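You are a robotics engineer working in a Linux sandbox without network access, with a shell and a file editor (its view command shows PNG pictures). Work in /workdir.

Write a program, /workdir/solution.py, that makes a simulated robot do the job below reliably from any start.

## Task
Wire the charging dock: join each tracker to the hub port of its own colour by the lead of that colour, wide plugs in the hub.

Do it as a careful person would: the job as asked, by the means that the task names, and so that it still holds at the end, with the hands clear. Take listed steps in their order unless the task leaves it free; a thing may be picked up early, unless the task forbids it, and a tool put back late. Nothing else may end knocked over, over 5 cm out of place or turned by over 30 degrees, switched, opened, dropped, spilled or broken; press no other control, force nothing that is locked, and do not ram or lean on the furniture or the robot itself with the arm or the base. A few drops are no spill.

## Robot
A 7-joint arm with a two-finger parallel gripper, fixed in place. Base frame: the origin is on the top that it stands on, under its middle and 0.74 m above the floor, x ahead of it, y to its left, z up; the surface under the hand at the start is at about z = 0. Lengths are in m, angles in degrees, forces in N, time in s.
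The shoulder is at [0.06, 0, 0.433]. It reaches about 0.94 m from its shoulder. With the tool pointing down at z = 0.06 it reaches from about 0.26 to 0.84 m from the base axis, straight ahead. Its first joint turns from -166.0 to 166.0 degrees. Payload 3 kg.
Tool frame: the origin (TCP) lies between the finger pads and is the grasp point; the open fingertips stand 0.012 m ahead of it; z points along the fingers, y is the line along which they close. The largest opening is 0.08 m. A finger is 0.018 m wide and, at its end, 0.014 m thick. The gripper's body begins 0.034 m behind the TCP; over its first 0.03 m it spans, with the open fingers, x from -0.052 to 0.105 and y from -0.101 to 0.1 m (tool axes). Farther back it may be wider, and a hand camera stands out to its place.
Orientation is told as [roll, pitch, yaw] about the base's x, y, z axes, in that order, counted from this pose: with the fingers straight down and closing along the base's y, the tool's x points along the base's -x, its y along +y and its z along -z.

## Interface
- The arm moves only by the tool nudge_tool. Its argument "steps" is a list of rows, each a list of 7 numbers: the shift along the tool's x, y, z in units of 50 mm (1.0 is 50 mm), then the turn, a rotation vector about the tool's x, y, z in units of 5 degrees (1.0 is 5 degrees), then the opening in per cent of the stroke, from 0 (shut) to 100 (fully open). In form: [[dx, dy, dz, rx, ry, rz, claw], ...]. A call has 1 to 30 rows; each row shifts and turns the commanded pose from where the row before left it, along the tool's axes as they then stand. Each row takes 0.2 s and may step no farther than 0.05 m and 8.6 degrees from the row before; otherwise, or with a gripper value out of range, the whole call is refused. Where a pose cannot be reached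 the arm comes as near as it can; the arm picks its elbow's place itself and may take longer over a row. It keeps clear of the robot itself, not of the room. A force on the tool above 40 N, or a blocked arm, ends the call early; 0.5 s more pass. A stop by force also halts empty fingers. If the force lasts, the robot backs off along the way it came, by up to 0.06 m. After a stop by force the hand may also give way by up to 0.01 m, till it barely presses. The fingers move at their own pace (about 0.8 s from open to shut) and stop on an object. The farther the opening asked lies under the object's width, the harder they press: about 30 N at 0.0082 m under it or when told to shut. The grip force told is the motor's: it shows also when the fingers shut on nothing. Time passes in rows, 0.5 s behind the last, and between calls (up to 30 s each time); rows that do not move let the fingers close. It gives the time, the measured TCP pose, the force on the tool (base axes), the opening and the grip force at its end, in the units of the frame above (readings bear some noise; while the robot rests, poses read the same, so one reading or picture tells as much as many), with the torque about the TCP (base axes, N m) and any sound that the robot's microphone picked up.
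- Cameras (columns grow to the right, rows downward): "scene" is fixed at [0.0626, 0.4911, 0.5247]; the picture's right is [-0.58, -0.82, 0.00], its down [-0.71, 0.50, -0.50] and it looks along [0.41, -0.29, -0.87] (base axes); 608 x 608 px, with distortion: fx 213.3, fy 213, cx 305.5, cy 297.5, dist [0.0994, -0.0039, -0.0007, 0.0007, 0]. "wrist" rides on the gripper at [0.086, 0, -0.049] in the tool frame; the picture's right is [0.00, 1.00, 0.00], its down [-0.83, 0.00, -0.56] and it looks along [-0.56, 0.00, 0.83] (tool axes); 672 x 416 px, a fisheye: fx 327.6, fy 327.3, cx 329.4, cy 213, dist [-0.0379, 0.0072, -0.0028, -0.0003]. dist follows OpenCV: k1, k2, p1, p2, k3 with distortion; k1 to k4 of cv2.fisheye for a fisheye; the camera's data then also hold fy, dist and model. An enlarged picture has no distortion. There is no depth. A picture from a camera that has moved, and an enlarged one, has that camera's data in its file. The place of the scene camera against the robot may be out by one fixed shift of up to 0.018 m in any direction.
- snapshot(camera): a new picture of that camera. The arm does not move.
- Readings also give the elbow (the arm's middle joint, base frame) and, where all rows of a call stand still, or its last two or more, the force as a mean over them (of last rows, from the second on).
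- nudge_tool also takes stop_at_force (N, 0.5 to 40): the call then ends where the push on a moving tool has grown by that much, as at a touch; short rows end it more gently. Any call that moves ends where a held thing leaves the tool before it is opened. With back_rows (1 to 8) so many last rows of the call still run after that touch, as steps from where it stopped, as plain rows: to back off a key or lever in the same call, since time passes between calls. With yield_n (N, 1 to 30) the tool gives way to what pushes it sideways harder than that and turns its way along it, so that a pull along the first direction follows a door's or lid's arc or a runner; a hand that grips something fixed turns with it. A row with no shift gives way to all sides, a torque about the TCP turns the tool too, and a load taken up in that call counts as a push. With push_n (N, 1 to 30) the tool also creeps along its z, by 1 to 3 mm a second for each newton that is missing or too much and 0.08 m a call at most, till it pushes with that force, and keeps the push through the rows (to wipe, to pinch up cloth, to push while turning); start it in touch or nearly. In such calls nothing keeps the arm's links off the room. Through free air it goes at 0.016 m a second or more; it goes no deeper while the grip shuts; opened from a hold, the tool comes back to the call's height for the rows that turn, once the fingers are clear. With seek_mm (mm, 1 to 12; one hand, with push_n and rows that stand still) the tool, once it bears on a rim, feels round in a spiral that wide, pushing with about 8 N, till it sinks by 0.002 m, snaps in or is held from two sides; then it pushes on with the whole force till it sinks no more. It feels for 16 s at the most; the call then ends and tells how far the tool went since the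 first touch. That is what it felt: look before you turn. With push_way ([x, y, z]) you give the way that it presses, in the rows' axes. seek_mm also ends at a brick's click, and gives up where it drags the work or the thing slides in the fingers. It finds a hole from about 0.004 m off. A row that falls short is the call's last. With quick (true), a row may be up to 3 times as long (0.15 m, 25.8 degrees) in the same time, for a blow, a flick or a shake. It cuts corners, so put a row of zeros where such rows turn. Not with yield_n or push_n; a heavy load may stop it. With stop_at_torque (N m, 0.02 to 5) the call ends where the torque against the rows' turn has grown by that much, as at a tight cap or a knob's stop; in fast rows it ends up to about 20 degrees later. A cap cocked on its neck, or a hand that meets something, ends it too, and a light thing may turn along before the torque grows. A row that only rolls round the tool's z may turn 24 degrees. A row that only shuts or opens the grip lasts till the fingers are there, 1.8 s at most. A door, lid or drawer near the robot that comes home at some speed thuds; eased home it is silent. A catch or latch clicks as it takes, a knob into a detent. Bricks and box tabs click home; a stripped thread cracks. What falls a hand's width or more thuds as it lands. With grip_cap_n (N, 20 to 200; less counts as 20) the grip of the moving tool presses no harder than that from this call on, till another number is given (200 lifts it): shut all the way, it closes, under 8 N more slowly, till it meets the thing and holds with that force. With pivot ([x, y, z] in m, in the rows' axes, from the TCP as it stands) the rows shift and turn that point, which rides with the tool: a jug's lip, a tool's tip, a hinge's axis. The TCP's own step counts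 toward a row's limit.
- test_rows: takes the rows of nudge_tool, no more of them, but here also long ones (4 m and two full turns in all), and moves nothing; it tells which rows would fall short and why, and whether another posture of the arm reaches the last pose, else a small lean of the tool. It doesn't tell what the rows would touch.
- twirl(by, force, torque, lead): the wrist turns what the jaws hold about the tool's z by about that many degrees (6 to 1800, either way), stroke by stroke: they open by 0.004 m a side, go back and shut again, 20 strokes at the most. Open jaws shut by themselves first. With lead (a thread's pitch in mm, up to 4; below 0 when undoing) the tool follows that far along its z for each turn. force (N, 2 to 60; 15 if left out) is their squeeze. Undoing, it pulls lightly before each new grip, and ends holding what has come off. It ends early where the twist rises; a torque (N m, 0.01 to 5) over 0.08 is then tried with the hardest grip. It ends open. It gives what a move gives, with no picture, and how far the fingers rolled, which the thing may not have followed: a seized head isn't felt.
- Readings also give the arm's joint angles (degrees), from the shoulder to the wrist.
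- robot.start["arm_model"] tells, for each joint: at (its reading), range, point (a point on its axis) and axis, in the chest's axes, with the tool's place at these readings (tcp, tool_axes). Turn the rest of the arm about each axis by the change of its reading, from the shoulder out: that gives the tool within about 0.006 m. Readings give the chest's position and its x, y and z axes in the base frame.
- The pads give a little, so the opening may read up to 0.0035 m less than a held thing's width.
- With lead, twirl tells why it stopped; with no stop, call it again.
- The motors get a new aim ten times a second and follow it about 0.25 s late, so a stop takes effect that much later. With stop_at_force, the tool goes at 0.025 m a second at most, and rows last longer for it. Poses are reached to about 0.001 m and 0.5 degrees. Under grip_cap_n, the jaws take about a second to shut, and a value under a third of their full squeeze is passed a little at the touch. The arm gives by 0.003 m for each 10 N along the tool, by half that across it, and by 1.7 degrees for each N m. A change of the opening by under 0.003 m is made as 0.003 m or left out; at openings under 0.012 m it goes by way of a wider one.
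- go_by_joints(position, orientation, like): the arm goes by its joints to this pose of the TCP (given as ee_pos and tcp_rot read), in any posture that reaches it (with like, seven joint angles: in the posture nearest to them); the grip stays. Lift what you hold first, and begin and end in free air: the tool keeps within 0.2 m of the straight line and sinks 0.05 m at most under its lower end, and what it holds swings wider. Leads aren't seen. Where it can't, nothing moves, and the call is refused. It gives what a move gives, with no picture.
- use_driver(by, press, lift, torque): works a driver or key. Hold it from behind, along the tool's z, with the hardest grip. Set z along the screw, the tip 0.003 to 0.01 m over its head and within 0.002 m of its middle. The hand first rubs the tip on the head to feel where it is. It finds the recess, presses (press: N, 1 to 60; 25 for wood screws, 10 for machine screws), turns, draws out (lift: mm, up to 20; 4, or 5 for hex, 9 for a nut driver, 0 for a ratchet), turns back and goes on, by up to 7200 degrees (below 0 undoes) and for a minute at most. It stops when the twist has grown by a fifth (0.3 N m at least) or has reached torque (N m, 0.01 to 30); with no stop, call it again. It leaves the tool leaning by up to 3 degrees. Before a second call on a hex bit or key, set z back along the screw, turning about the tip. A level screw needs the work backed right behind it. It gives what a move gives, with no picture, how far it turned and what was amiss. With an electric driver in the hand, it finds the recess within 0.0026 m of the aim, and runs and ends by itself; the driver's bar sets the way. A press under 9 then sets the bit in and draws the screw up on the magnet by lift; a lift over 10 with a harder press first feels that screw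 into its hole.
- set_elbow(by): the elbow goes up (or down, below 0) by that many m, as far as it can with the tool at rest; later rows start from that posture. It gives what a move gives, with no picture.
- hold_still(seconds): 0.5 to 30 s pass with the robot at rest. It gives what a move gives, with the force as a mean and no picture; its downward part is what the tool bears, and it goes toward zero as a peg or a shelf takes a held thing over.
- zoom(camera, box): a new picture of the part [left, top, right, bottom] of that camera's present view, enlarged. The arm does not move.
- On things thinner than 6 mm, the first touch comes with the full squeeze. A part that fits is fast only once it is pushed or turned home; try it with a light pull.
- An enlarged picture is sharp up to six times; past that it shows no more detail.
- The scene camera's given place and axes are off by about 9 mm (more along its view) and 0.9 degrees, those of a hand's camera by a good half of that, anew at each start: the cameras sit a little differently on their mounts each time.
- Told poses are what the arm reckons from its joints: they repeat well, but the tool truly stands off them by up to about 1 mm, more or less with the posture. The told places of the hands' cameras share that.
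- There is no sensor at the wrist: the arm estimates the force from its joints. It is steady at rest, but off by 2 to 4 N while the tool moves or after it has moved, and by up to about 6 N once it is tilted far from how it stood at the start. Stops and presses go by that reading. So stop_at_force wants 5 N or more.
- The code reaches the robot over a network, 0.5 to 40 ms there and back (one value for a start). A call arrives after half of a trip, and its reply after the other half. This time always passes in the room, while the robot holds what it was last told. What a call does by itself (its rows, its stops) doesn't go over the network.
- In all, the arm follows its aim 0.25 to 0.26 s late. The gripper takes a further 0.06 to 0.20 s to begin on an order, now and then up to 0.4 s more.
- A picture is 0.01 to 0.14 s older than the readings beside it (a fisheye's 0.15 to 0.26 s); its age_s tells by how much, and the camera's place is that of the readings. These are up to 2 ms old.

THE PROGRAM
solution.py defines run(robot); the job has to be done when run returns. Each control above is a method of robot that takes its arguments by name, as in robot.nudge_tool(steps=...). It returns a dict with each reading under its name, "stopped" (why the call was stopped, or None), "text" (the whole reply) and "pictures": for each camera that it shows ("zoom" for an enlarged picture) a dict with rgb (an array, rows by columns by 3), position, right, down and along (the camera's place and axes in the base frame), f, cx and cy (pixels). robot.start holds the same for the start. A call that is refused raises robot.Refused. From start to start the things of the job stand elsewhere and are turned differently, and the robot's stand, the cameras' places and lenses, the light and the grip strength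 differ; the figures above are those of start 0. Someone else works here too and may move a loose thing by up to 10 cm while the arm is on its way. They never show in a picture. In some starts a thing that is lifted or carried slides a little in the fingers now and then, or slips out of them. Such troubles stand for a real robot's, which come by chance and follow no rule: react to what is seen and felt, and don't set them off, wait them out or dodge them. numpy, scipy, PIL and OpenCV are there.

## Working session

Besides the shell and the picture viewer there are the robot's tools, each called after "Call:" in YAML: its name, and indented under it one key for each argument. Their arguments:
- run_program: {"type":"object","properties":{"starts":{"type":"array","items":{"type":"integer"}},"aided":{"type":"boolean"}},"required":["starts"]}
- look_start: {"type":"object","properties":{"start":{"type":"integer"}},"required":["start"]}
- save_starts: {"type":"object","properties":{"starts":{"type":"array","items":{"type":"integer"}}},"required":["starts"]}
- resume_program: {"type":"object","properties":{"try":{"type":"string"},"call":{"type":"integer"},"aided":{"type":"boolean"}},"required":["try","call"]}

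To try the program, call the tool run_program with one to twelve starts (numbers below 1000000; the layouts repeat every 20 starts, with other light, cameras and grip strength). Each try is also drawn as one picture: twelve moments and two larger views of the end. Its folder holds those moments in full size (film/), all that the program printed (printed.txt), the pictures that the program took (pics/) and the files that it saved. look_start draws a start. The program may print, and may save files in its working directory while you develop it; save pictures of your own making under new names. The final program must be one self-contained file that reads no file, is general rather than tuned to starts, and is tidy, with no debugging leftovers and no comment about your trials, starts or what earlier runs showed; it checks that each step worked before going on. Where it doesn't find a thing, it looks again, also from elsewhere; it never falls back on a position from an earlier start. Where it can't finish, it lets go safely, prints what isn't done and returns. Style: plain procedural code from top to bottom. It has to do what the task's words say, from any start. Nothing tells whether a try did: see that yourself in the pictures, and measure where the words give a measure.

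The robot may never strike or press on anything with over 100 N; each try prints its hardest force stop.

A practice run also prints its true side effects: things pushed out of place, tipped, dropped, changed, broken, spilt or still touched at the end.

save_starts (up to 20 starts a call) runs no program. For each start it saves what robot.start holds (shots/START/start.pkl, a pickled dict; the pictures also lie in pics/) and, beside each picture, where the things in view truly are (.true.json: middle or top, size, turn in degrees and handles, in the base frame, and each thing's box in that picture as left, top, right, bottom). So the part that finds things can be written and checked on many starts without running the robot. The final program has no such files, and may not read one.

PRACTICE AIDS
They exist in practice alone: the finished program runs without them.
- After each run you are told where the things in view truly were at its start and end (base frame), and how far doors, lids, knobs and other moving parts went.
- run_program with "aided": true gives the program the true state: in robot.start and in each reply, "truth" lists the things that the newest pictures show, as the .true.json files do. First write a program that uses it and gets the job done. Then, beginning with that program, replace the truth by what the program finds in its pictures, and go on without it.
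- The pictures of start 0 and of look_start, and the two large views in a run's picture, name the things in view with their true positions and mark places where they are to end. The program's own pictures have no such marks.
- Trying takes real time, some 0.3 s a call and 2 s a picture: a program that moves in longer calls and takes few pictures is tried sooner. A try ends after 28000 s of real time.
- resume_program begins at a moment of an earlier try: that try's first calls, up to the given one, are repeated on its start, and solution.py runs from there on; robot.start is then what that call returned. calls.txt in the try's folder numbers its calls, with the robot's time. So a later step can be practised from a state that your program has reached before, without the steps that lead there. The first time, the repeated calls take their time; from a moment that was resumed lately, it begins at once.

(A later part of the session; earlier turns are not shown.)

```bash
cd /workdir; for f in /tmp/o1.log /tmp/o5.log /tmp/o0.log; do echo $f; tail -n 24 $f; done; ps aux | grep fake | head; cat dev/fake.py
```

```text
/tmp/o1.log
0 OK   ops 10 pops 0 t 240 hard 0 cpu 199
1 OK   ops 12 pops 0 t 248 hard 11 cpu 240
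2 OK   ops 14 pops 0 t 291 hard 0 cpu 245
3 OK   ops 20 pops 0 t 357 hard 18 cpu 365
4 OK   ops 16 pops 1 t 331 hard 21 cpu 307
5 OK   ops 20 pops 2 t 396 hard 28 cpu 354
6 OK   ops 18 pops 1 t 392 hard 14 cpu 279
7 OK   ops 14 pops 0 t 287 hard 13 cpu 339
8 FAIL bn  ops 23 pops 0 t 423 hard 19 cpu 483
9 OK   ops 20 pops 1 t 398 hard 12 cpu 302
10 OK   ops 14 pops 0 t 313 hard 0 cpu 286
11 OK   ops 11 pops 0 t 269 hard 0 cpu 233
12 OK   ops 12 pops 0 t 278 hard 0 cpu 230
14 OK   ops 11 pops 0 t 262 hard 0 cpu 203
13 OK   ops 19 pops 0 t 405 hard 11 cpu 501
15 OK   ops 14 pops 0 t 293 hard 8 cpu 243
16 OK   ops 12 pops 0 t 282 hard 8 cpu 196
17 OK   ops 12 pops 0 t 277 hard 8 cpu 236
18 OK   ops 13 pops 0 t 296 hard 14 cpu 206
19 OK   ops 19 pops 1 t 392 hard 43 cpu 386
/tmp/o5.log
0 OK   ops 10 pops 0 t 239 hard 7 cpu 172
1 OK   ops 11 pops 0 t 258 hard 0 cpu 220
2 OK   ops 12 pops 0 t 275 hard 0 cpu 216
3 OK   ops 17 pops 0 t 330 hard 13 cpu 287
4 OK   ops 17 pops 1 t 366 hard 17 cpu 284
5 OK   ops 12 pops 0 t 282 hard 0 cpu 188
6 OK   ops 22 pops 0 t 417 hard 17 cpu 247
7 OK   ops 27 pops 0 t 446 hard 20 cpu 416
8 FAIL bn  ops 21 pops 1 t 447 hard 14 cpu 377
9 OK   ops 19 pops 0 t 370 hard 12 cpu 242
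10 OK   ops 12 pops 0 t 285 hard 12 cpu 212
11 FAIL rn  ops 22 pops 0 t 430 hard 42 cpu 310
12 OK   ops 12 pops 0 t 275 hard 0 cpu 188
14 OK   ops 11 pops 0 t 261 hard 0 cpu 161
/tmp/o0.log
agent     6376  0.0  0.0   4320  2676 ?        S    17:38   0:00 grep fake
"""Run the program's sources on my own cable model. usage: fake.py OUTDIR START..."""
import sys; sys.path.insert(0,'dev')
import os; os.environ['OMP_NUM_THREADS']=os.environ['OPENBLAS_NUM_THREADS']='1'
from phys import *
import contextlib,traceback
np.set_printoptions(suppress=True,linewidth=170,legacy='1.25')
class Robot:
    Refused=Exception; has=False
    def __init__(s,n):
        rg=np.random.default_rng(n); f=rg.uniform(.8,1.25) if n>=20 else 1
        s.w=w=World(n,seed=n//20*n,EI=PAR['EI']*f); s.o=np.array([w.hx,w.fy,0]); s.p,s.A=w.pose(); s.t=0; s.n=0; s.op=.03; s.film=[]; s.hard=0; s.stiff=set(); s.start=s.rep(); s.pops=0
    def rep(s,stopped=None,quiet=False):
        w=s.w; p,A=w.pose(); F=w.force(); s.n+=1; wd=w.width(); wd=wd-.0007 if s.op==0 and wd>.008 else wd-.0008 if s.op==0 and wd>.004 else max(wd-.002,.0015*s.has) if s.op==0 else wd
        r=dict(t=round(s.t,1),ee_pos=(p+s.o).tolist(),tcp_rot=Rot.from_matrix(A@TD).as_euler('xyz',degrees=True).tolist(),force=F.tolist(),gripper_width=round(wd,4),stopped=stopped,text='')
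        if w.heard: r['heard']=w.heard; s.pops+=w.heard.count('pop')
        print('  #%d %.0f'%(s.n,s.t),(p*1000).round(1),np.round(r['tcp_rot']),'F',F.round(),'w',round(wd*1000,1),w.heard,stopped or ''); w.heard=''; return r
    def test_rows(s,steps):
        A=s.A; ok=True; h=None
        for r in steps:
            A=A@Rot.from_rotvec(np.radians(np.array(r[3:6])*5)).as_matrix(); g=np.degrees(np.arctan2(A[1,0],A[0,0]))
            h=(g+252)%360-252 if h is None else h+(g-h+180)%360-180; ok&=-195<h<50
        return {'text':'every row is in reach' if ok else 'would fall short'}
    def held(s):
        w=s.w; p,A=w.pose()
        if s.op>0 or w.width()<.002: return None
        k=min(w.eq,key=lambda k:np.linalg.norm(w.plug(*k)[0]-p-A[:,2]*.008-A[:,0]*.008)); return k if np.linalg.norm(w.plug(*k)[0]-p)<.05 else None
    def near_port(s,k):
        w=s.w; p,R=w.plug(*k); tip=p+R[:,0]*TP[k[1]]
        for q,u in PORTS.items():
            e=np.array([u,0,.034])-tip
            if q[1]==k[1] and np.hypot(e[0],e[2])<.0037 and e[1]>-.008 and R[1,0]<-.975 and abs(R[2,2])>.96: return q,e
        return None,None
    def nudge_tool(s,steps,stop_at_force=None,push_n=None,seek_mm=None,push_way=None,**o):
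        assert 1<=len(steps)<=30; w=s.w; s.t+=.5; d=w.d
        if seek_mm:
            s.t+=3; k=s.held(); q,e=s.near_port(k) if k else (None,None)
            if q is None or q!=k:
                w.run(.2); print('   [no port]',k,q); return s.rep()
            w.run(.2,d.ctrl[:6]+np.r_[e*[1,0,1],0,0,0]); p,R=w.plug(*k)
            w.run(.5,d.ctrl[:6]+np.r_[0,.0138-p[1],0,0,0,0],stop=lambda:np.linalg.norm(w.force())>15); w.run(.1); p,R=w.plug(*k); s.p,s.A=w.pose()
            if p[1]<.0155:
                w.fresh=k; w.m.site_quat[w.m.site('s'+k[0]+k[1]).id]=Rot.from_matrix(Rot.from_euler('z',-90,degrees=True).as_matrix()*[1,np.sign(R[2,2]),np.sign(R[2,2])]).as_quat(scalar_first=True)
                d.eq_active[w.eq[k]]=1; site=w.m.site_pos[w.m.site('s'+k[0]+k[1]).id]; site[1]=.014
                if w.rg.random()<float(os.environ.get('STIFF',0)): s.stiff.add(k); site[1]=.017; w.run(.2,d.ctrl[:6]+np.r_[0,.003,0,0,0,0]); s.p,s.A=w.pose()
                else: w.heard+='snap'; s.stiff.discard(k)
                w.run(.1); return s.rep('it sank')
            d.ctrl[:6]=w.six(s.p,s.A); return s.rep('it sank')
        if stop_at_force and stop_at_force>30:
            k=s.held(); s.t+=2
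            if k in s.stiff and w.rg.random()<.6: s.stiff.discard(k); w.m.site_pos[w.m.site('s'+k[0]+k[1]).id][1]=.014; w.fresh=k; w.heard+='snap'; w.run(.2,d.ctrl[:6]-np.r_[0,.003,0,0,0,0]); s.p,s.A=w.pose()
            return s.rep('the force on the tool changed')
        P=[]; p,A=s.p,s.A
        for r in steps:
            r=np.array(r); assert np.linalg.norm(r[:3])<=1.0001 and np.linalg.norm(r[3:6])*5<=8.6 and 0<=r[6]<=100.001,r
            p=p+A@r[:3]*.05; A=A@Rot.from_rotvec(np.radians(r[3:6]*5)).as_matrix(); P.append((p,A,r[6]*.0008,np.linalg.norm(r[:3])*.05))
        F0=w.force(); lim=lambda:np.linalg.norm(w.force())>40 or (stop_at_force and np.linalg.norm(w.force()-F0)>stop_at_force)
        shut=s.op>0 and steps[-1][6]==0
        if steps[0][6]>0: w.pinch(False)
        had=s.op==0 and w.width()>.003; ran=False; sink=np.zeros(3)
        for p,A,op,dist in P:
            T=max(.2,dist/.025) if stop_at_force else .2
            if dist<1e-6 and abs(op-s.op)>1e-4: T=max(.2,abs(op-w.width())*10+.25)
            s.t+=T; s.op=op; here=d.qpos[w.q+2]
            if min(here,p[2])>.08 and not w.touching() and w.calm>.4: w.jump(p,A,op); s.p,s.A=p,A; continue
            if push_n: way=A@np.array(push_way if push_way is not None else [0,0,1]); sink=sink+way*np.clip(push_n-w.force()@way,-8,8)*.0002; p=p+sink
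            ran=True; w.calm=0 if w.touching() else w.calm+T
            if not w.run(T*(.5 if stop_at_force else 1),w.six(p,A),op,lim):
                f=np.linalg.norm(w.force()); s.hard=max(s.hard,f); s.p,s.A=w.pose(); w.run(.15,w.six(s.p,s.A)); return s.rep('the force on the tool changed' if f<40 else 'passed its limit')
            s.p,s.A=p,A
            if had and op==0 and w.width()<.001: return s.rep('the held thing left the tool')
        if ran: w.run(.2,w=s.op)
        if shut: h=w.pinch(True); s.has=bool(h); print('   [held]',*h)
        w.fresh=getattr(w,'fresh',None) if s.op==0 else None
        return s.rep()
    def snapshot(s,camera): return {'pictures':{'wrist':s.zoom(camera,[128,0,544,416])['pictures']['zoom']}}
    def zoom(s,camera,box):
        p,A=s.w.pose(); c=p+A@np.array([0.0855,0.0,-0.0495]); A=A@CAX; dx,dy=((box[0]+box[2])/2-330)/327,((box[1]+box[3])/2-213)/327; A=A@Rot.from_rotvec([-dy,dx,0]).as_matrix(); f=336/np.tan((box[2]-box[0])/2/327)
        def proj(Q): q=(Q-c)@A; return q[:,:2]/np.maximum(q[:,2:],1e-3)*f+335.5,q[:,2]
        s.t+=.7; return {'pictures':{'zoom':dict(position=c+s.o,right=A[:,0],down=A[:,1],along=A[:,2],f=f,cx=335.5,cy=335.5,rgb=s.w.paint(proj,c,(672,672),f))}}
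World.calm=1
def one(out,n,code):
    t0=time.time(); G={}
    with open(f'{out}/{n}.txt','w',buffering=1) as f, contextlib.redirect_stdout(f):
        r=Robot(n); exec(compile(code,'solution.py','exec'),G); G["LIMIT"]=int(os.environ.get("LIMIT",1200)); exec(os.environ.get("SET",""),G)
        G['find_ports']=lambda arm:(G['work_from'](arm,r.o,np.eye(3)),dict(PORTS))[1]
        def in_hand(arm,bench,plug,expected,*_):
            for k in G['missing'](bench,plug['colour']):
                p,R=r.w.plug(plug['colour'],k); pose=np.r_[p,np.arctan2(R[1,0],R[0,0]),np.arcsin(R[2,0])]; e=pose-expected
                if np.linalg.norm(e[:3])<.014 and abs(e[3])<.25 and abs(e[4])<.45 and abs(R[2,1])<.3: print('in hand',k,(e*1000).round(1)); return k,pose+r.w.rg.normal(size=5)*[.0003,.001,.001,.01,.02]
        G['see_in_hand']=in_hand
        def shot(label):
            im=r.w.top()[:,:,::-1].copy(); cv2.putText(im,f'{len(r.film)} {label}',(5,282),0,.6,(0,0,0),2); r.film.append(im)
        def pr(*a,**k):
            if str(a[0]).startswith('====='): shot(f'{a[1]} {a[2]}'); a=(a[0],len(r.film)-1)+a[1:]
            print(*a,**k)
        G['print']=pr; err=''
        try: G['run'](r)
        except Exception: traceback.print_exc(file=f); err='ERROR'
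        shot('end')
    F=r.film; pickle.dump([cv2.imencode('.png',i)[1] for i in F],open(f'{out}/{n}.pkl','wb'))
    left=[c[0]+k[0] for (c,k),e in r.w.eq.items() if not r.w.d.eq_active[e] or (c,k) in r.stiff]
    print(n,'OK ' if not left else 'FAIL '+' '.join(left),err,'ops',len(F)-1,'pops',r.pops,'t %.0f hard %.0f cpu %.0f'%(r.t,r.hard,time.time()-t0),flush=True)
if __name__=='__main__':
    out=sys.argv[1]; os.makedirs(out,exist_ok=True); code=''.join(open(f).read() for f in sorted(glob.glob('src/[a-z]_*.py'))); open(out+'/code.py','w').write(code)
    from multiprocessing import Pool
    with Pool(2,maxtasksperchild=1) as p: p.starmap(one,[(out,int(n),code) for n in sys.argv[2:]],1)tail: cannot open '/tmp/o0.log' for reading: No such file or directory
```

```bash
cd /workdir; cat dev/phys.py; cat dev/ord.sh dev/fv.sh dev/ff.py dev/rv.sh; cat dev/x0.py dev/x2.py; ls runs
```

```text
"""My own rough cable model, for comparing handling orders."""
import sys,glob,time,pickle,os; sys.path.insert(0,'dev')
import numpy as np, mujoco, cv2
from scipy.spatial.transform import Rotation as Rot
cv2.setNumThreads(1)
PORTS={('green','wide'):-0.058,('red','wide'):-0.029,('yellow','wide'):0,('white','wide'):0.029,('blue','wide'):0.058,('green','narrow'):-0.262,('white','narrow'):-0.19,('blue','narrow'):-0.118,('red','narrow'):0.118,('yellow','narrow'):0.19}
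RGB={'red':(220,50,45),'yellow':(230,200,30),'green':(40,160,50),'blue':(40,100,220),'white':(235,235,235)}
CAX=np.array([[0.0,1.0,0.0],[-0.8274,0.0,-0.5616],[-0.5616,0.0,0.8274]]).T
TD=np.diag([-1.,1,-1]); W={'wide':.0079,'narrow':.0059}; TP={'wide':.0225,'narrow':.020}
PAR=dict(EI=2.8e-4,rho=0.016,plug=0.0075,mu=0.5,tau=0.08,rest=1.0,fl=0.0,N=17,L=0.34,dt=0.004)
def layouts():
    if os.path.exists('dev/layouts.pkl'): return pickle.load(open('dev/layouts.pkl','rb'))
    from lay import layout
    known={2:(.275,.271),4:(.375,.271),5:(.375,.271),6:(.325,.221),9:(.275,.221),14:(.375,.271),16:(.375,.271),17:(.375,.271)}
    out={}
    for n in range(20):
        d,hx,fy,_=layout(n); hx,fy=known.get(n,(hx,fy))
        out[n]=(hx,fy,{(c,k):(d[f'{k} {c} plug']['centre'][0]-hx,d[f'{k} {c} plug']['centre'][1]-fy,np.radians(d[f'{k} {c} plug']['yaw']+90)) for c,k in PORTS})
    pickle.dump(out,open('dev/layouts.pkl','wb')); return out
def plug_xml(c,k,s,P):
    w=W[k]; m=P['plug']
    return f'<geom name="{c}{k}" type="box" size=".013 {w} .0045" mass="{m}" class="l"/><geom type="box" pos="{s*(TP[k]+.013)/2} 0 0" size="{(TP[k]-.013)/2} {w-.002} .002" mass="{m/5}" class="t"/><geom type="capsule" fromto="{-s*.014} 0 0 {-s*.020} 0 0" size=".0027" mass="{m/10}" class="l"/>'
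def build(cols,hx,fy,P):
    N=P['N']; l=P['L']/N; k=P['EI']/l; x=''; eq=''
    for c in cols:
        s=f'<body name="{c}wide"><freejoint/>'+plug_xml(c,'wide',-1,P)
        J=f'<joint type="ball" stiffness="{k}" damping="{k*P["tau"]}" frictionloss="{P["fl"]}" armature="2e-7" %s/>'
        for i in range(N): s+=f'<body name="{c}{i}" pos="{.0225 if i==0 else l} 0 0">'+J%''+f'<geom type="capsule" fromto="0 0 0 {l} 0 0" size=".0018" mass="{P["rho"]*l}" class="l"/>'
        s+=f'<body name="{c}narrow" pos="{l+.0225} 0 0">'+J%'pos="-.0225 0 0"'+plug_xml(c,'narrow',1,P)+'</body>'*(N+2); x+=s
        for kk in W: eq+=f'<weld name="{c}{kk}" site1="s{c}{kk}" site2="p{c}{kk}" active="false" solref=".008 1" solimp=".9995 .9999 .001" torquescale="1"/>'
        x=x.replace(f'<geom name="{c}wide"',f'<site name="p{c}wide" euler="0 0 180"/><geom name="{c}wide"').replace(f'<geom name="{c}narrow"',f'<site name="p{c}narrow"/><geom name="{c}narrow"')
        x+=''.join(f'<site name="s{c}{kk}" pos="{PORTS[c,kk]} .0140 .034" euler="0 0 -90"/>' for kk in W)
    dock='<geom class="d" pos="0 -.0505 .028" size=".078 .05 .028"/><geom class="d" pos="-.036 -.03 .003" size=".265 .036 .003"/>'+''.join(f'<geom class="d" pos="{u} -.0325 .028" size=".032 .032 .027"/>' for (c,kk),u in PORTS.items() if kk=='narrow')
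    dock+=f'<geom class="d" pos="-.433 .172 .053" size=".045 .043 .053"/><geom class="d" pos="-.48 .1 .005" size=".135 .12 .005"/><geom class="d" pos="{.055-hx} {.12-fy} .08" size=".1 .1 .02"/>'
    fing=''.join(f'<body name="f{s}" gravcomp="1"><joint name="f{s}" type="slide" axis="0 {s} 0" range="0 .04" damping="60" armature="1"/><geom class="h" pos="0 {s*.007} .003" size=".009 .007 .009"/><geom class="h" pos="0 {s*.0115} -.020" size=".0095 .009 .014" friction=".4"/></body>' for s in (-1,1))
    return mujoco.MjModel.from_xml_string(f'''<mujoco><size memory="60M"/><option timestep="{P['dt']}" integrator="implicitfast" cone="elliptic" impratio="5" iterations="25" tolerance="1e-6" jacobian="sparse"/>
<default><geom solref=".004 1" solimp=".97 .995 .0005" friction="{P['mu']} .003 .0001"/><default class="l"><geom contype="1" conaffinity="15"/></default><default class="t"><geom contype="8" conaffinity="0"/></default>
<default class="d"><geom type="box" contype="2" conaffinity="0"/></default><default class="h"><geom type="box" contype="4" conaffinity="10" friction="1.0 .005 .0001" condim="4" mass=".03" priority="1" solimp=".995 .9995 .0005"/></default></default>
<worldbody><geom name="table" type="box" pos="-.21 -.1 -.05" size=".5 .35 .05" contype="3" conaffinity="8"/><geom type="plane" pos="0 0 -.74" size="3 3 1" contype="2" conaffinity="8"/>{dock}{x}
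<body name="hand" gravcomp="1">{''.join(f'<joint name="{n}" type="slide" axis="{a}" damping="250"/>' for n,a in zip("xyz",("1 0 0","0 1 0","0 0 1")))}{''.join(f'<joint name="{n}" axis="{a}" damping="1.8" armature=".01"/>' for n,a in zip("cba",("0 0 1","0 1 0","1 0 0")))}
<inertial pos="0 0 0" mass="1" diaginertia=".003 .003 .003"/><body name="tool" quat="0 0 1 0" gravcomp="1"><geom class="h" pos="0 0 -.064" size=".024 .1 .03" friction=".4"/><geom class="h" pos=".085 0 -.06" size=".02 .022 .018" friction=".4"/>{fing}</body></body></worldbody>
<equality>{eq}{''.join(f'<weld name="g{i}" body1="tool" body2="{cols[0]}wide" active="false" solref=".008 1" solimp=".998 .9995 .001" torquescale=".05"/>' for i in range(3))}<joint joint1="f1" joint2="f-1" solref=".004 1" solimp=".99 .999 .001"/></equality>
<actuator>{''.join(f'<position joint="{n}" kp="5000"/>' for n in "xyz")}{''.join(f'<position joint="{n}" kp="34"/>' for n in "cba")}<position joint="f1" kp="6000" forcerange="-12 12"/></actuator></mujoco>''')
class World:
    def __init__(s,n,seed=0,cols=None,**par):
        s.P=P=dict(PAR,**par); s.hx,s.fy,pl=layouts()[n%20]; s.cols=cols or list(RGB); s.rg=rg=np.random.default_rng(seed)
        s.m=m=build(s.cols,s.hx,s.fy,P); s.d=d=mujoco.MjData(m); N=P['N']; l=P['L']/N
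        for j,c in enumerate(rg.permutation(s.cols)):
            x,y,h=pl[c,'wide']; a=m.jnt_qposadr[m.body(c+'wide').jntadr[0]]
            if seed: x,y=x+rg.normal()*.004,max(y+rg.normal()*.004,.03)
            d.qpos[a:a+3]=x,y,.005+.0065*j; d.qpos[a+3:a+7]=np.cos((h+np.pi)/2),0,0,np.sin((h+np.pi)/2)
            ang=np.clip(((np.arange(N)+.5)*l-(P['L']-.094)/2)/.03,0,np.pi); dd=np.diff(np.r_[0,ang,np.pi])
            for i,t in enumerate(dd):
                d.qpos[a+7+4*i:a+11+4*i]=np.cos(t/2),0,0,np.sin(t/2); t*=P['rest']; m.qpos_spring[a+7+4*i:a+11+4*i]=np.cos(t/2),0,0,np.sin(t/2)
        s.q=m.joint('x').qposadr[0]; s.v=m.joint('x').dofadr[0]; s.eq={(c,k):m.equality(c+k).id for c in s.cols for k in W}; s.heard=''
        s.hg=set(np.where(m.geom_contype==4)[0]); s.ip=s.v; s.pull={k:0 for k in s.eq}; s.hold={k:rg.uniform(9,16) for k in s.eq}
        s.jump(np.array([0,.15,.2]),Rot.from_euler('ZYX',[90,30,0],degrees=True).as_matrix()@TD,.03); s.run(.6)
    def six(s,p,A):
        e=Rot.from_matrix(A@TD).as_euler('ZYX'); e[0]=(e[0]+np.radians(60))%(2*np.pi)-np.radians(60); return np.r_[p,e]
    def jump(s,p,A,w):
        s.d.ctrl[:6]=s.d.qpos[s.q:s.q+6]=s.six(p,A); s.d.ctrl[6]=s.d.qpos[s.q+6]=s.d.qpos[s.q+7]=w/2; s.d.qvel[s.v:]=0; mujoco.mj_forward(s.m,s.d)
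    def pose(s): q=s.d.qpos[s.q:s.q+6]; return q[:3].copy(),Rot.from_euler('ZYX',q[3:]).as_matrix()@TD
    def width(s): return max(0,s.d.qpos[s.q+6]+s.d.qpos[s.q+7])
    def force(s): return -s.d.qfrc_constraint[s.v:s.v+3]
    def touching(s): g=s.d.contact.geom; return bool(np.isin(g,list(s.hg)).any())
    def run(s,T,to=None,w=None,stop=None):
        d=s.d; n=max(1,int(round(T/.02))); c0=d.ctrl[:6].copy(); sub=int(round(.02/s.P['dt']))
        for i in range(n):
            if to is not None: d.ctrl[:6]=c0+(to-c0)*(i+1)/n
            if w is not None: d.ctrl[6]+=np.clip((w/2 if w>1e-4 else -.003)-d.ctrl[6],-.001,.001)
            mujoco.mj_step(s.m,d,sub)
            for k,e in s.eq.items():
                if d.eq_active[e] and k!=getattr(s,'fresh',None):
                    r=np.where((d.efc_type==0)&(d.efc_id==e))[0]; f=np.linalg.norm(d.efc_force[r[:3]])
                    s.pull[k]+=.4*(f-s.pull[k])
                    if s.pull[k]>s.hold[k]*(1 if s.width()<.017 or d.qpos[s.q+2]>.07 else 5) and (abs(d.efc_force[r[2]])<.8*f or d.qpos[s.q+2]>.06): d.eq_active[e]=0; s.heard+='pop'; s.pull[k]=0; print('   [pop]',k)
            if stop and stop(): return False
        return True
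    def pinch(s,on):
        m,d=s.m,s.d; E=[m.equality(f'g{i}').id for i in range(3)]
        for e in E: d.eq_active[e]=0
        if not on: return []
        F=[m.body(f'f{i}').id for i in (-1,1)]; B=m.geom_bodyid[d.contact.geom]; t=m.body('tool').id
        side=[{int(b[0]+b[1]-f) for b,c in zip(B,d.contact) if f in b and c.dist<0 and abs(c.frame[:3]@d.xmat[t].reshape(3,3)[:,1])>.8} for f in F]
        both=[b for b in side[0]&side[1] if b and b not in F]; both.sort(key=lambda b:-m.body_mass[b]); seen=set(); out=[]
        for b in both:
            if m.body_rootid[b] in seen or len(out)==3: continue
            seen.add(m.body_rootid[b]); e=E[len(out)]; out.append(m.body(b).name); m.eq_obj2id[e]=b; R0,R1=d.xmat[t].reshape(3,3),d.xmat[b].reshape(3,3)
            m.eq_data[e,:3]=0; m.eq_data[e,3:6]=(d.xpos[b]-d.xpos[t])@R0; m.eq_data[e,6:10]=Rot.from_matrix(R0.T@R1).as_quat(scalar_first=True); m.eq_data[e,10]=1 if m.body_mass[b]>.004 else .02; d.eq_active[e]=1
        return out
    def plug(s,c,k):
        t=s.d.site('p'+c+k); return t.xpos.copy(),t.xmat.reshape(3,3).copy()
    def brief(s,c,k):
        p,R=s.plug(c,k); return np.r_[p[:2]*1000,(np.degrees(np.arctan2(R[1,0],R[0,0]))+270)%360-180]
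    def cord(s,c):
        p,R=s.plug(c,'narrow'); return np.array([s.d.body(f'{c}{i}').xpos for i in range(s.P['N'])]+[p-R[:,0]*.0225])
    def paint(s,proj,eye,shape,f):
        im=np.full(shape+(3,),(185,190,205),np.uint8); B=lambda *a:np.array(np.meshgrid(*a)).reshape(3,-1).T
        def poly(Q,col,convex=True):
            p,z=proj(Q)
            if (z>.008).any(): cv2.fillConvexPoly(im,cv2.convexHull(np.clip(p[z>.008]*16,-4e5,4e5).astype(np.int32)),col,cv2.LINE_AA,4)
        poly(B(np.linspace(-.7,.29,34),np.linspace(-.3,.25,23),[0]),(150,150,147))
        poly(B([-.3,.23],[-.07,.006],[0,.006]),(60,60,65))
        poly(B([-.078,.078],[-.1,0],[.006,.056]),(105,108,118))
        for (c,k),u in PORTS.items():
            if k=='narrow': poly(B([u-.032,u+.032],[-.064,0],[.006,.055]),(70,70,76))
        for (c,k),u in PORTS.items(): poly(B([u-.011,u+.011],[-.022,-.002] if k=='wide' else [-.04,-.02],[.056]),RGB[c])
        it=[]
        for c in s.cols:
            C=s.cord(c); C=np.vstack([C[:1],np.c_[.75*C[:-1]+.25*C[1:],.25*C[:-1]+.75*C[1:]].reshape(-1,3),C[-1:]])
            for a,b in zip(C,C[1:]): it.append(((a[2]+b[2])/2+.0018,np.vstack([a+OCT,b+OCT]),RGB[c]))
            for k in W:
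                p,R=s.plug(c,k); w=W[k]
                it.append((p[2]+.002,B([.013,TP[k]],[-w+.002,w-.002],[-.0015,.0015])@R.T+p,(100,100,100)))
                it.append((p[2]+.0021,np.vstack([OCT*[0,1.85,1.85]-[.013,0,0],OCT*[0,1.3,1.3]-[.0225,0,0]])@R.T+p,RGB[c]))
                it.append((p[2]+.0035,B([-.013,.013],[-w,w],[-.0037,.0037])@R.T+p,RGB[c]))
        p,A=s.pose(); h=s.width()/2+.0002
        for sd in (-1,1): it.append((p[2]-.012,B([-.009,.009],[sd*h,sd*(h+.014)],[-.03,.012])@A.T+p,(40,40,42)))
        for _,Q,col in sorted(it,key=lambda t:t[0]): poly(Q,col)
        return im
    def top(s):
        return s.paint(lambda Q:(np.c_[(.30-Q[:,0])*900,(Q[:,1]+.035)*900],np.ones(len(Q))),None,(290,600),0)
OCT=np.array([[np.cos(a)*np.cos(b),np.sin(a)*np.cos(b),np.sin(b)] for a in np.arange(8)*np.pi/4 for b in (-.8,0,.8)]+[[0,0,1],[0,0,-1]])*.0018
#!/bin/bash
# ord.sh NAME "order" starts...
cd /workdir; n=$1; o=$2; shift 2
if [ -n "$o" ]; then export SET="$SET
ORDER='$o'.split(); next_plug=lambda bench: min((p for p in bench['plugs'] if bench['tries'][port_of(p)]<MOST_TRIES), key=lambda p: ORDER.index(p['colour'][0]+p['kind'][0])+10*(bench['tries'][port_of(p)]//4), default=None)"; fi
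LIMIT=${LIMIT:-420} python3 dev/fake.py /tmp/$n "$@" > /tmp/$n.log 2>&1
#!/bin/bash
# compact stand-in trace
grep -v '^  #' $1/$2.txt | grep -v '^in hand\|^seek snap\|^{\|^survey\|^seat' | awk '/^=====/{printf "\n%s ", substr($0,7); next}{printf "| %s ", $0}' | sed 's/  */ /g; s/ False//; s/step \[-\?0. -\?0.\] //; s/out \[-\?0. -\?0.\] //; s/ refused 0//; s/run-in 0 //; s/roll 0 //; s/turn 0 //' | cut -c1-${3:-230}; echo
import sys,pickle,cv2,numpy as np
# film of a stand-in run: ff.py DIR START [first [count]]
F=[cv2.imdecode(i,1) for i in pickle.load(open(f'{sys.argv[1]}/{sys.argv[2]}.pkl','rb'))]
a=int(sys.argv[3]) if len(sys.argv)>3 else 0; F=F[a:a+(int(sys.argv[4]) if len(sys.argv)>4 else 15)]
while len(F)%3: F.append(0*F[0])
cv2.imwrite('/tmp/m.png',cv2.resize(np.vstack([np.hstack(F[i:i+3]) for i in range(0,len(F),3)]),None,fx=.8,fy=.8,interpolation=cv2.INTER_AREA))
#!/bin/bash
# compact real trace, one line per op
awk '/^  #/{ if ($2 ~ /^[0-9]/) t=$2; n=$1; if ($0 ~ /pop/) printf "| POP%s ", n; if ($0 ~ /limit|left the/) printf "| STOP%s ", n; next} /^=====/{printf "\n%s t%d %s ", n, t, substr($0,7); next} /^survey/{printf "| survey "; next} /^{/{next} {printf "| %s ", $0}' $1/trace.txt | sed 's/  */ /g; s/ False//; s/step \[-\?0. -\?0.\] //; s/out \[-\?0. -\?0.\] //; s/ refused 0//; s/run-in 0 //; s/roll 0 //; s/turn 0 //; s/\[ /[/g; s/ \]/]/g' | cut -c1-${2:-420}; echo

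PORTS={('green','wide'):-0.058,('red','wide'):-0.029,('yellow','wide'):0,('white','wide'):0.029,('blue','wide'):0.058,('green','narrow'):-0.262,('white','narrow'):-0.19,('blue','narrow'):-0.118,('red','narrow'):0.118,('yellow','narrow'):0.19}
CAL={44:([3.8,-4.22,4.14,6.03,7.5,8.66,5.54],[376.12,272.18,0.55,0.29]),50:([-0.68,-5.41,-9.57,-2.37,1.08,-4.97,13.06],[374.65,271.62,0.43,1.57])}
def setup(robot,n,loose):
    m,p=(np.array(a)/1000 for a in CAL[n])
    arm={"robot":robot,"mount":m,"opening":robot.start["gripper_width"],"origin":np.zeros(3),"frame":np.eye(3),"popped":False}
    note(arm,robot.start); work_from(arm,p[:3],spin(UP*p[3])); ports=PORTS
    bench={"ports":ports,"seated":set(ports)-set(loose),"proud":set(),"limits":dict.fromkeys(ports,0.018),"plugs":[],"tries":dict.fromkeys(ports,0),
             "reseated":dict.fromkeys(ports,0),"missed":{port:[] for port in ports},"map":{c:np.zeros(MAP_SHAPE,np.float32) for c in COLOURS},"curl":1}
    return arm,bench
def true(arm,port,label=''):
    t=arm["robot"].truth[f"{port[1]} {port[0]} plug"]; c=(np.array(t['centre'])-arm['origin'])@arm['frame']
    print(label,'true',(c*1000).round(),t['yaw'],t['tilt'],t['foot_top_z'],'tcp',(arm['pos']*1000).round(1),'w',arm['width'],arm['reply']['force']); return c,t['foot_top_z'][1]
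def see(arm,bench,port):
    c,top=true(arm,port); plug={"colour":port[0],"kind":port[1],"pose":np.r_[c,WAY_YAW,0]}
    plug,view,evidence=inspect(arm,bench,plug)
    print("=====",round(plug["score"],2),(plug["pose"][:2]*1000).round(1),round((np.degrees(plug["pose"][3])+270)%360-180),plug["on edge"],round(plug["wideness"],2))
    return plug,view,evidence,top
def roll_over(arm,plug,port,sign):
    way=heading(plug["pose"][3]); side=np.cross(UP,way)*sign; axes=tool_axes(way,2)
    c,_=true(arm,port)
    come_down(arm,above(c-0.002*way-0.007*side,0.005),axes,0.0); true(arm,port,'down')
    move(arm,leg(arm['aim']+0.014*side,step=0.001),push_n=6); arm['aim']=arm['pos']; true(arm,port,'half')
    move(arm,leg(arm['aim']+0.014*side,step=0.001),push_n=6); arm['aim']=arm['pos']; true(arm,port,'rolled')
    look(arm,260,(330,290))
    fly(arm,leg(arm['aim']+0.02*UP,step=0.004),leg(above(arm['aim']))); true(arm,port,'lifted')
def grab(arm,plug,port,place=0.0,tilt=7):
    way=heading(plug["pose"][3]); axes=tool_axes(way,tilt)
    come_down(arm,above(plug["pose"][:3]+place*way,0.001),axes,0.024); move(arm,leg(opening=0)); true(arm,port,'held')
def run(robot):
    port=('green','wide'); arm,bench=setup(robot,44,[port,('red','wide'),('red','narrow')])
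    plug,view,evidence,top=see(arm,bench,port)
    grab(arm,plug,port)
    root=np.array([-0.262,0.06,0.0]); way=unit(np.array([0.08,0.2,0])-root); axes=tool_axes(way,7)
    fly(arm,leg(above(arm['aim'],0.04),step=0.02),leg(above(root+0.22*way,0.04),axes,step=0.02)); true(arm,port,'out')
    move(arm,leg(above(root+0.37*way,0.04),step=0.004),stop_at_force=6); true(arm,port,'taut')
    print(arm['reply']['stopped'])
    fly(arm,leg(arm['aim']-0.01*way))
    come_down(arm,above(arm['aim'],0.001),axes); true(arm,port,'down')
    let_go(arm); true(arm,port,'free')
    see(arm,bench,port)
    look_down(arm,bench,-0.12,0.12,0.27,400)
002_start1
003_start1
004_start1
005_start3
005_start8
006_start7
007_start2
008_start1
009_start1
010_start0
010_start13
010_start18
010_start5
010_start8
010_start9
011_start0
011_start4
011_start5
012_start0
012_start4
012_start5
013_start21
013_start28
013_start32
014_start41
014_start43
014_start46
015_start44
015_start47
015_start50
016_start44
017_start44
```

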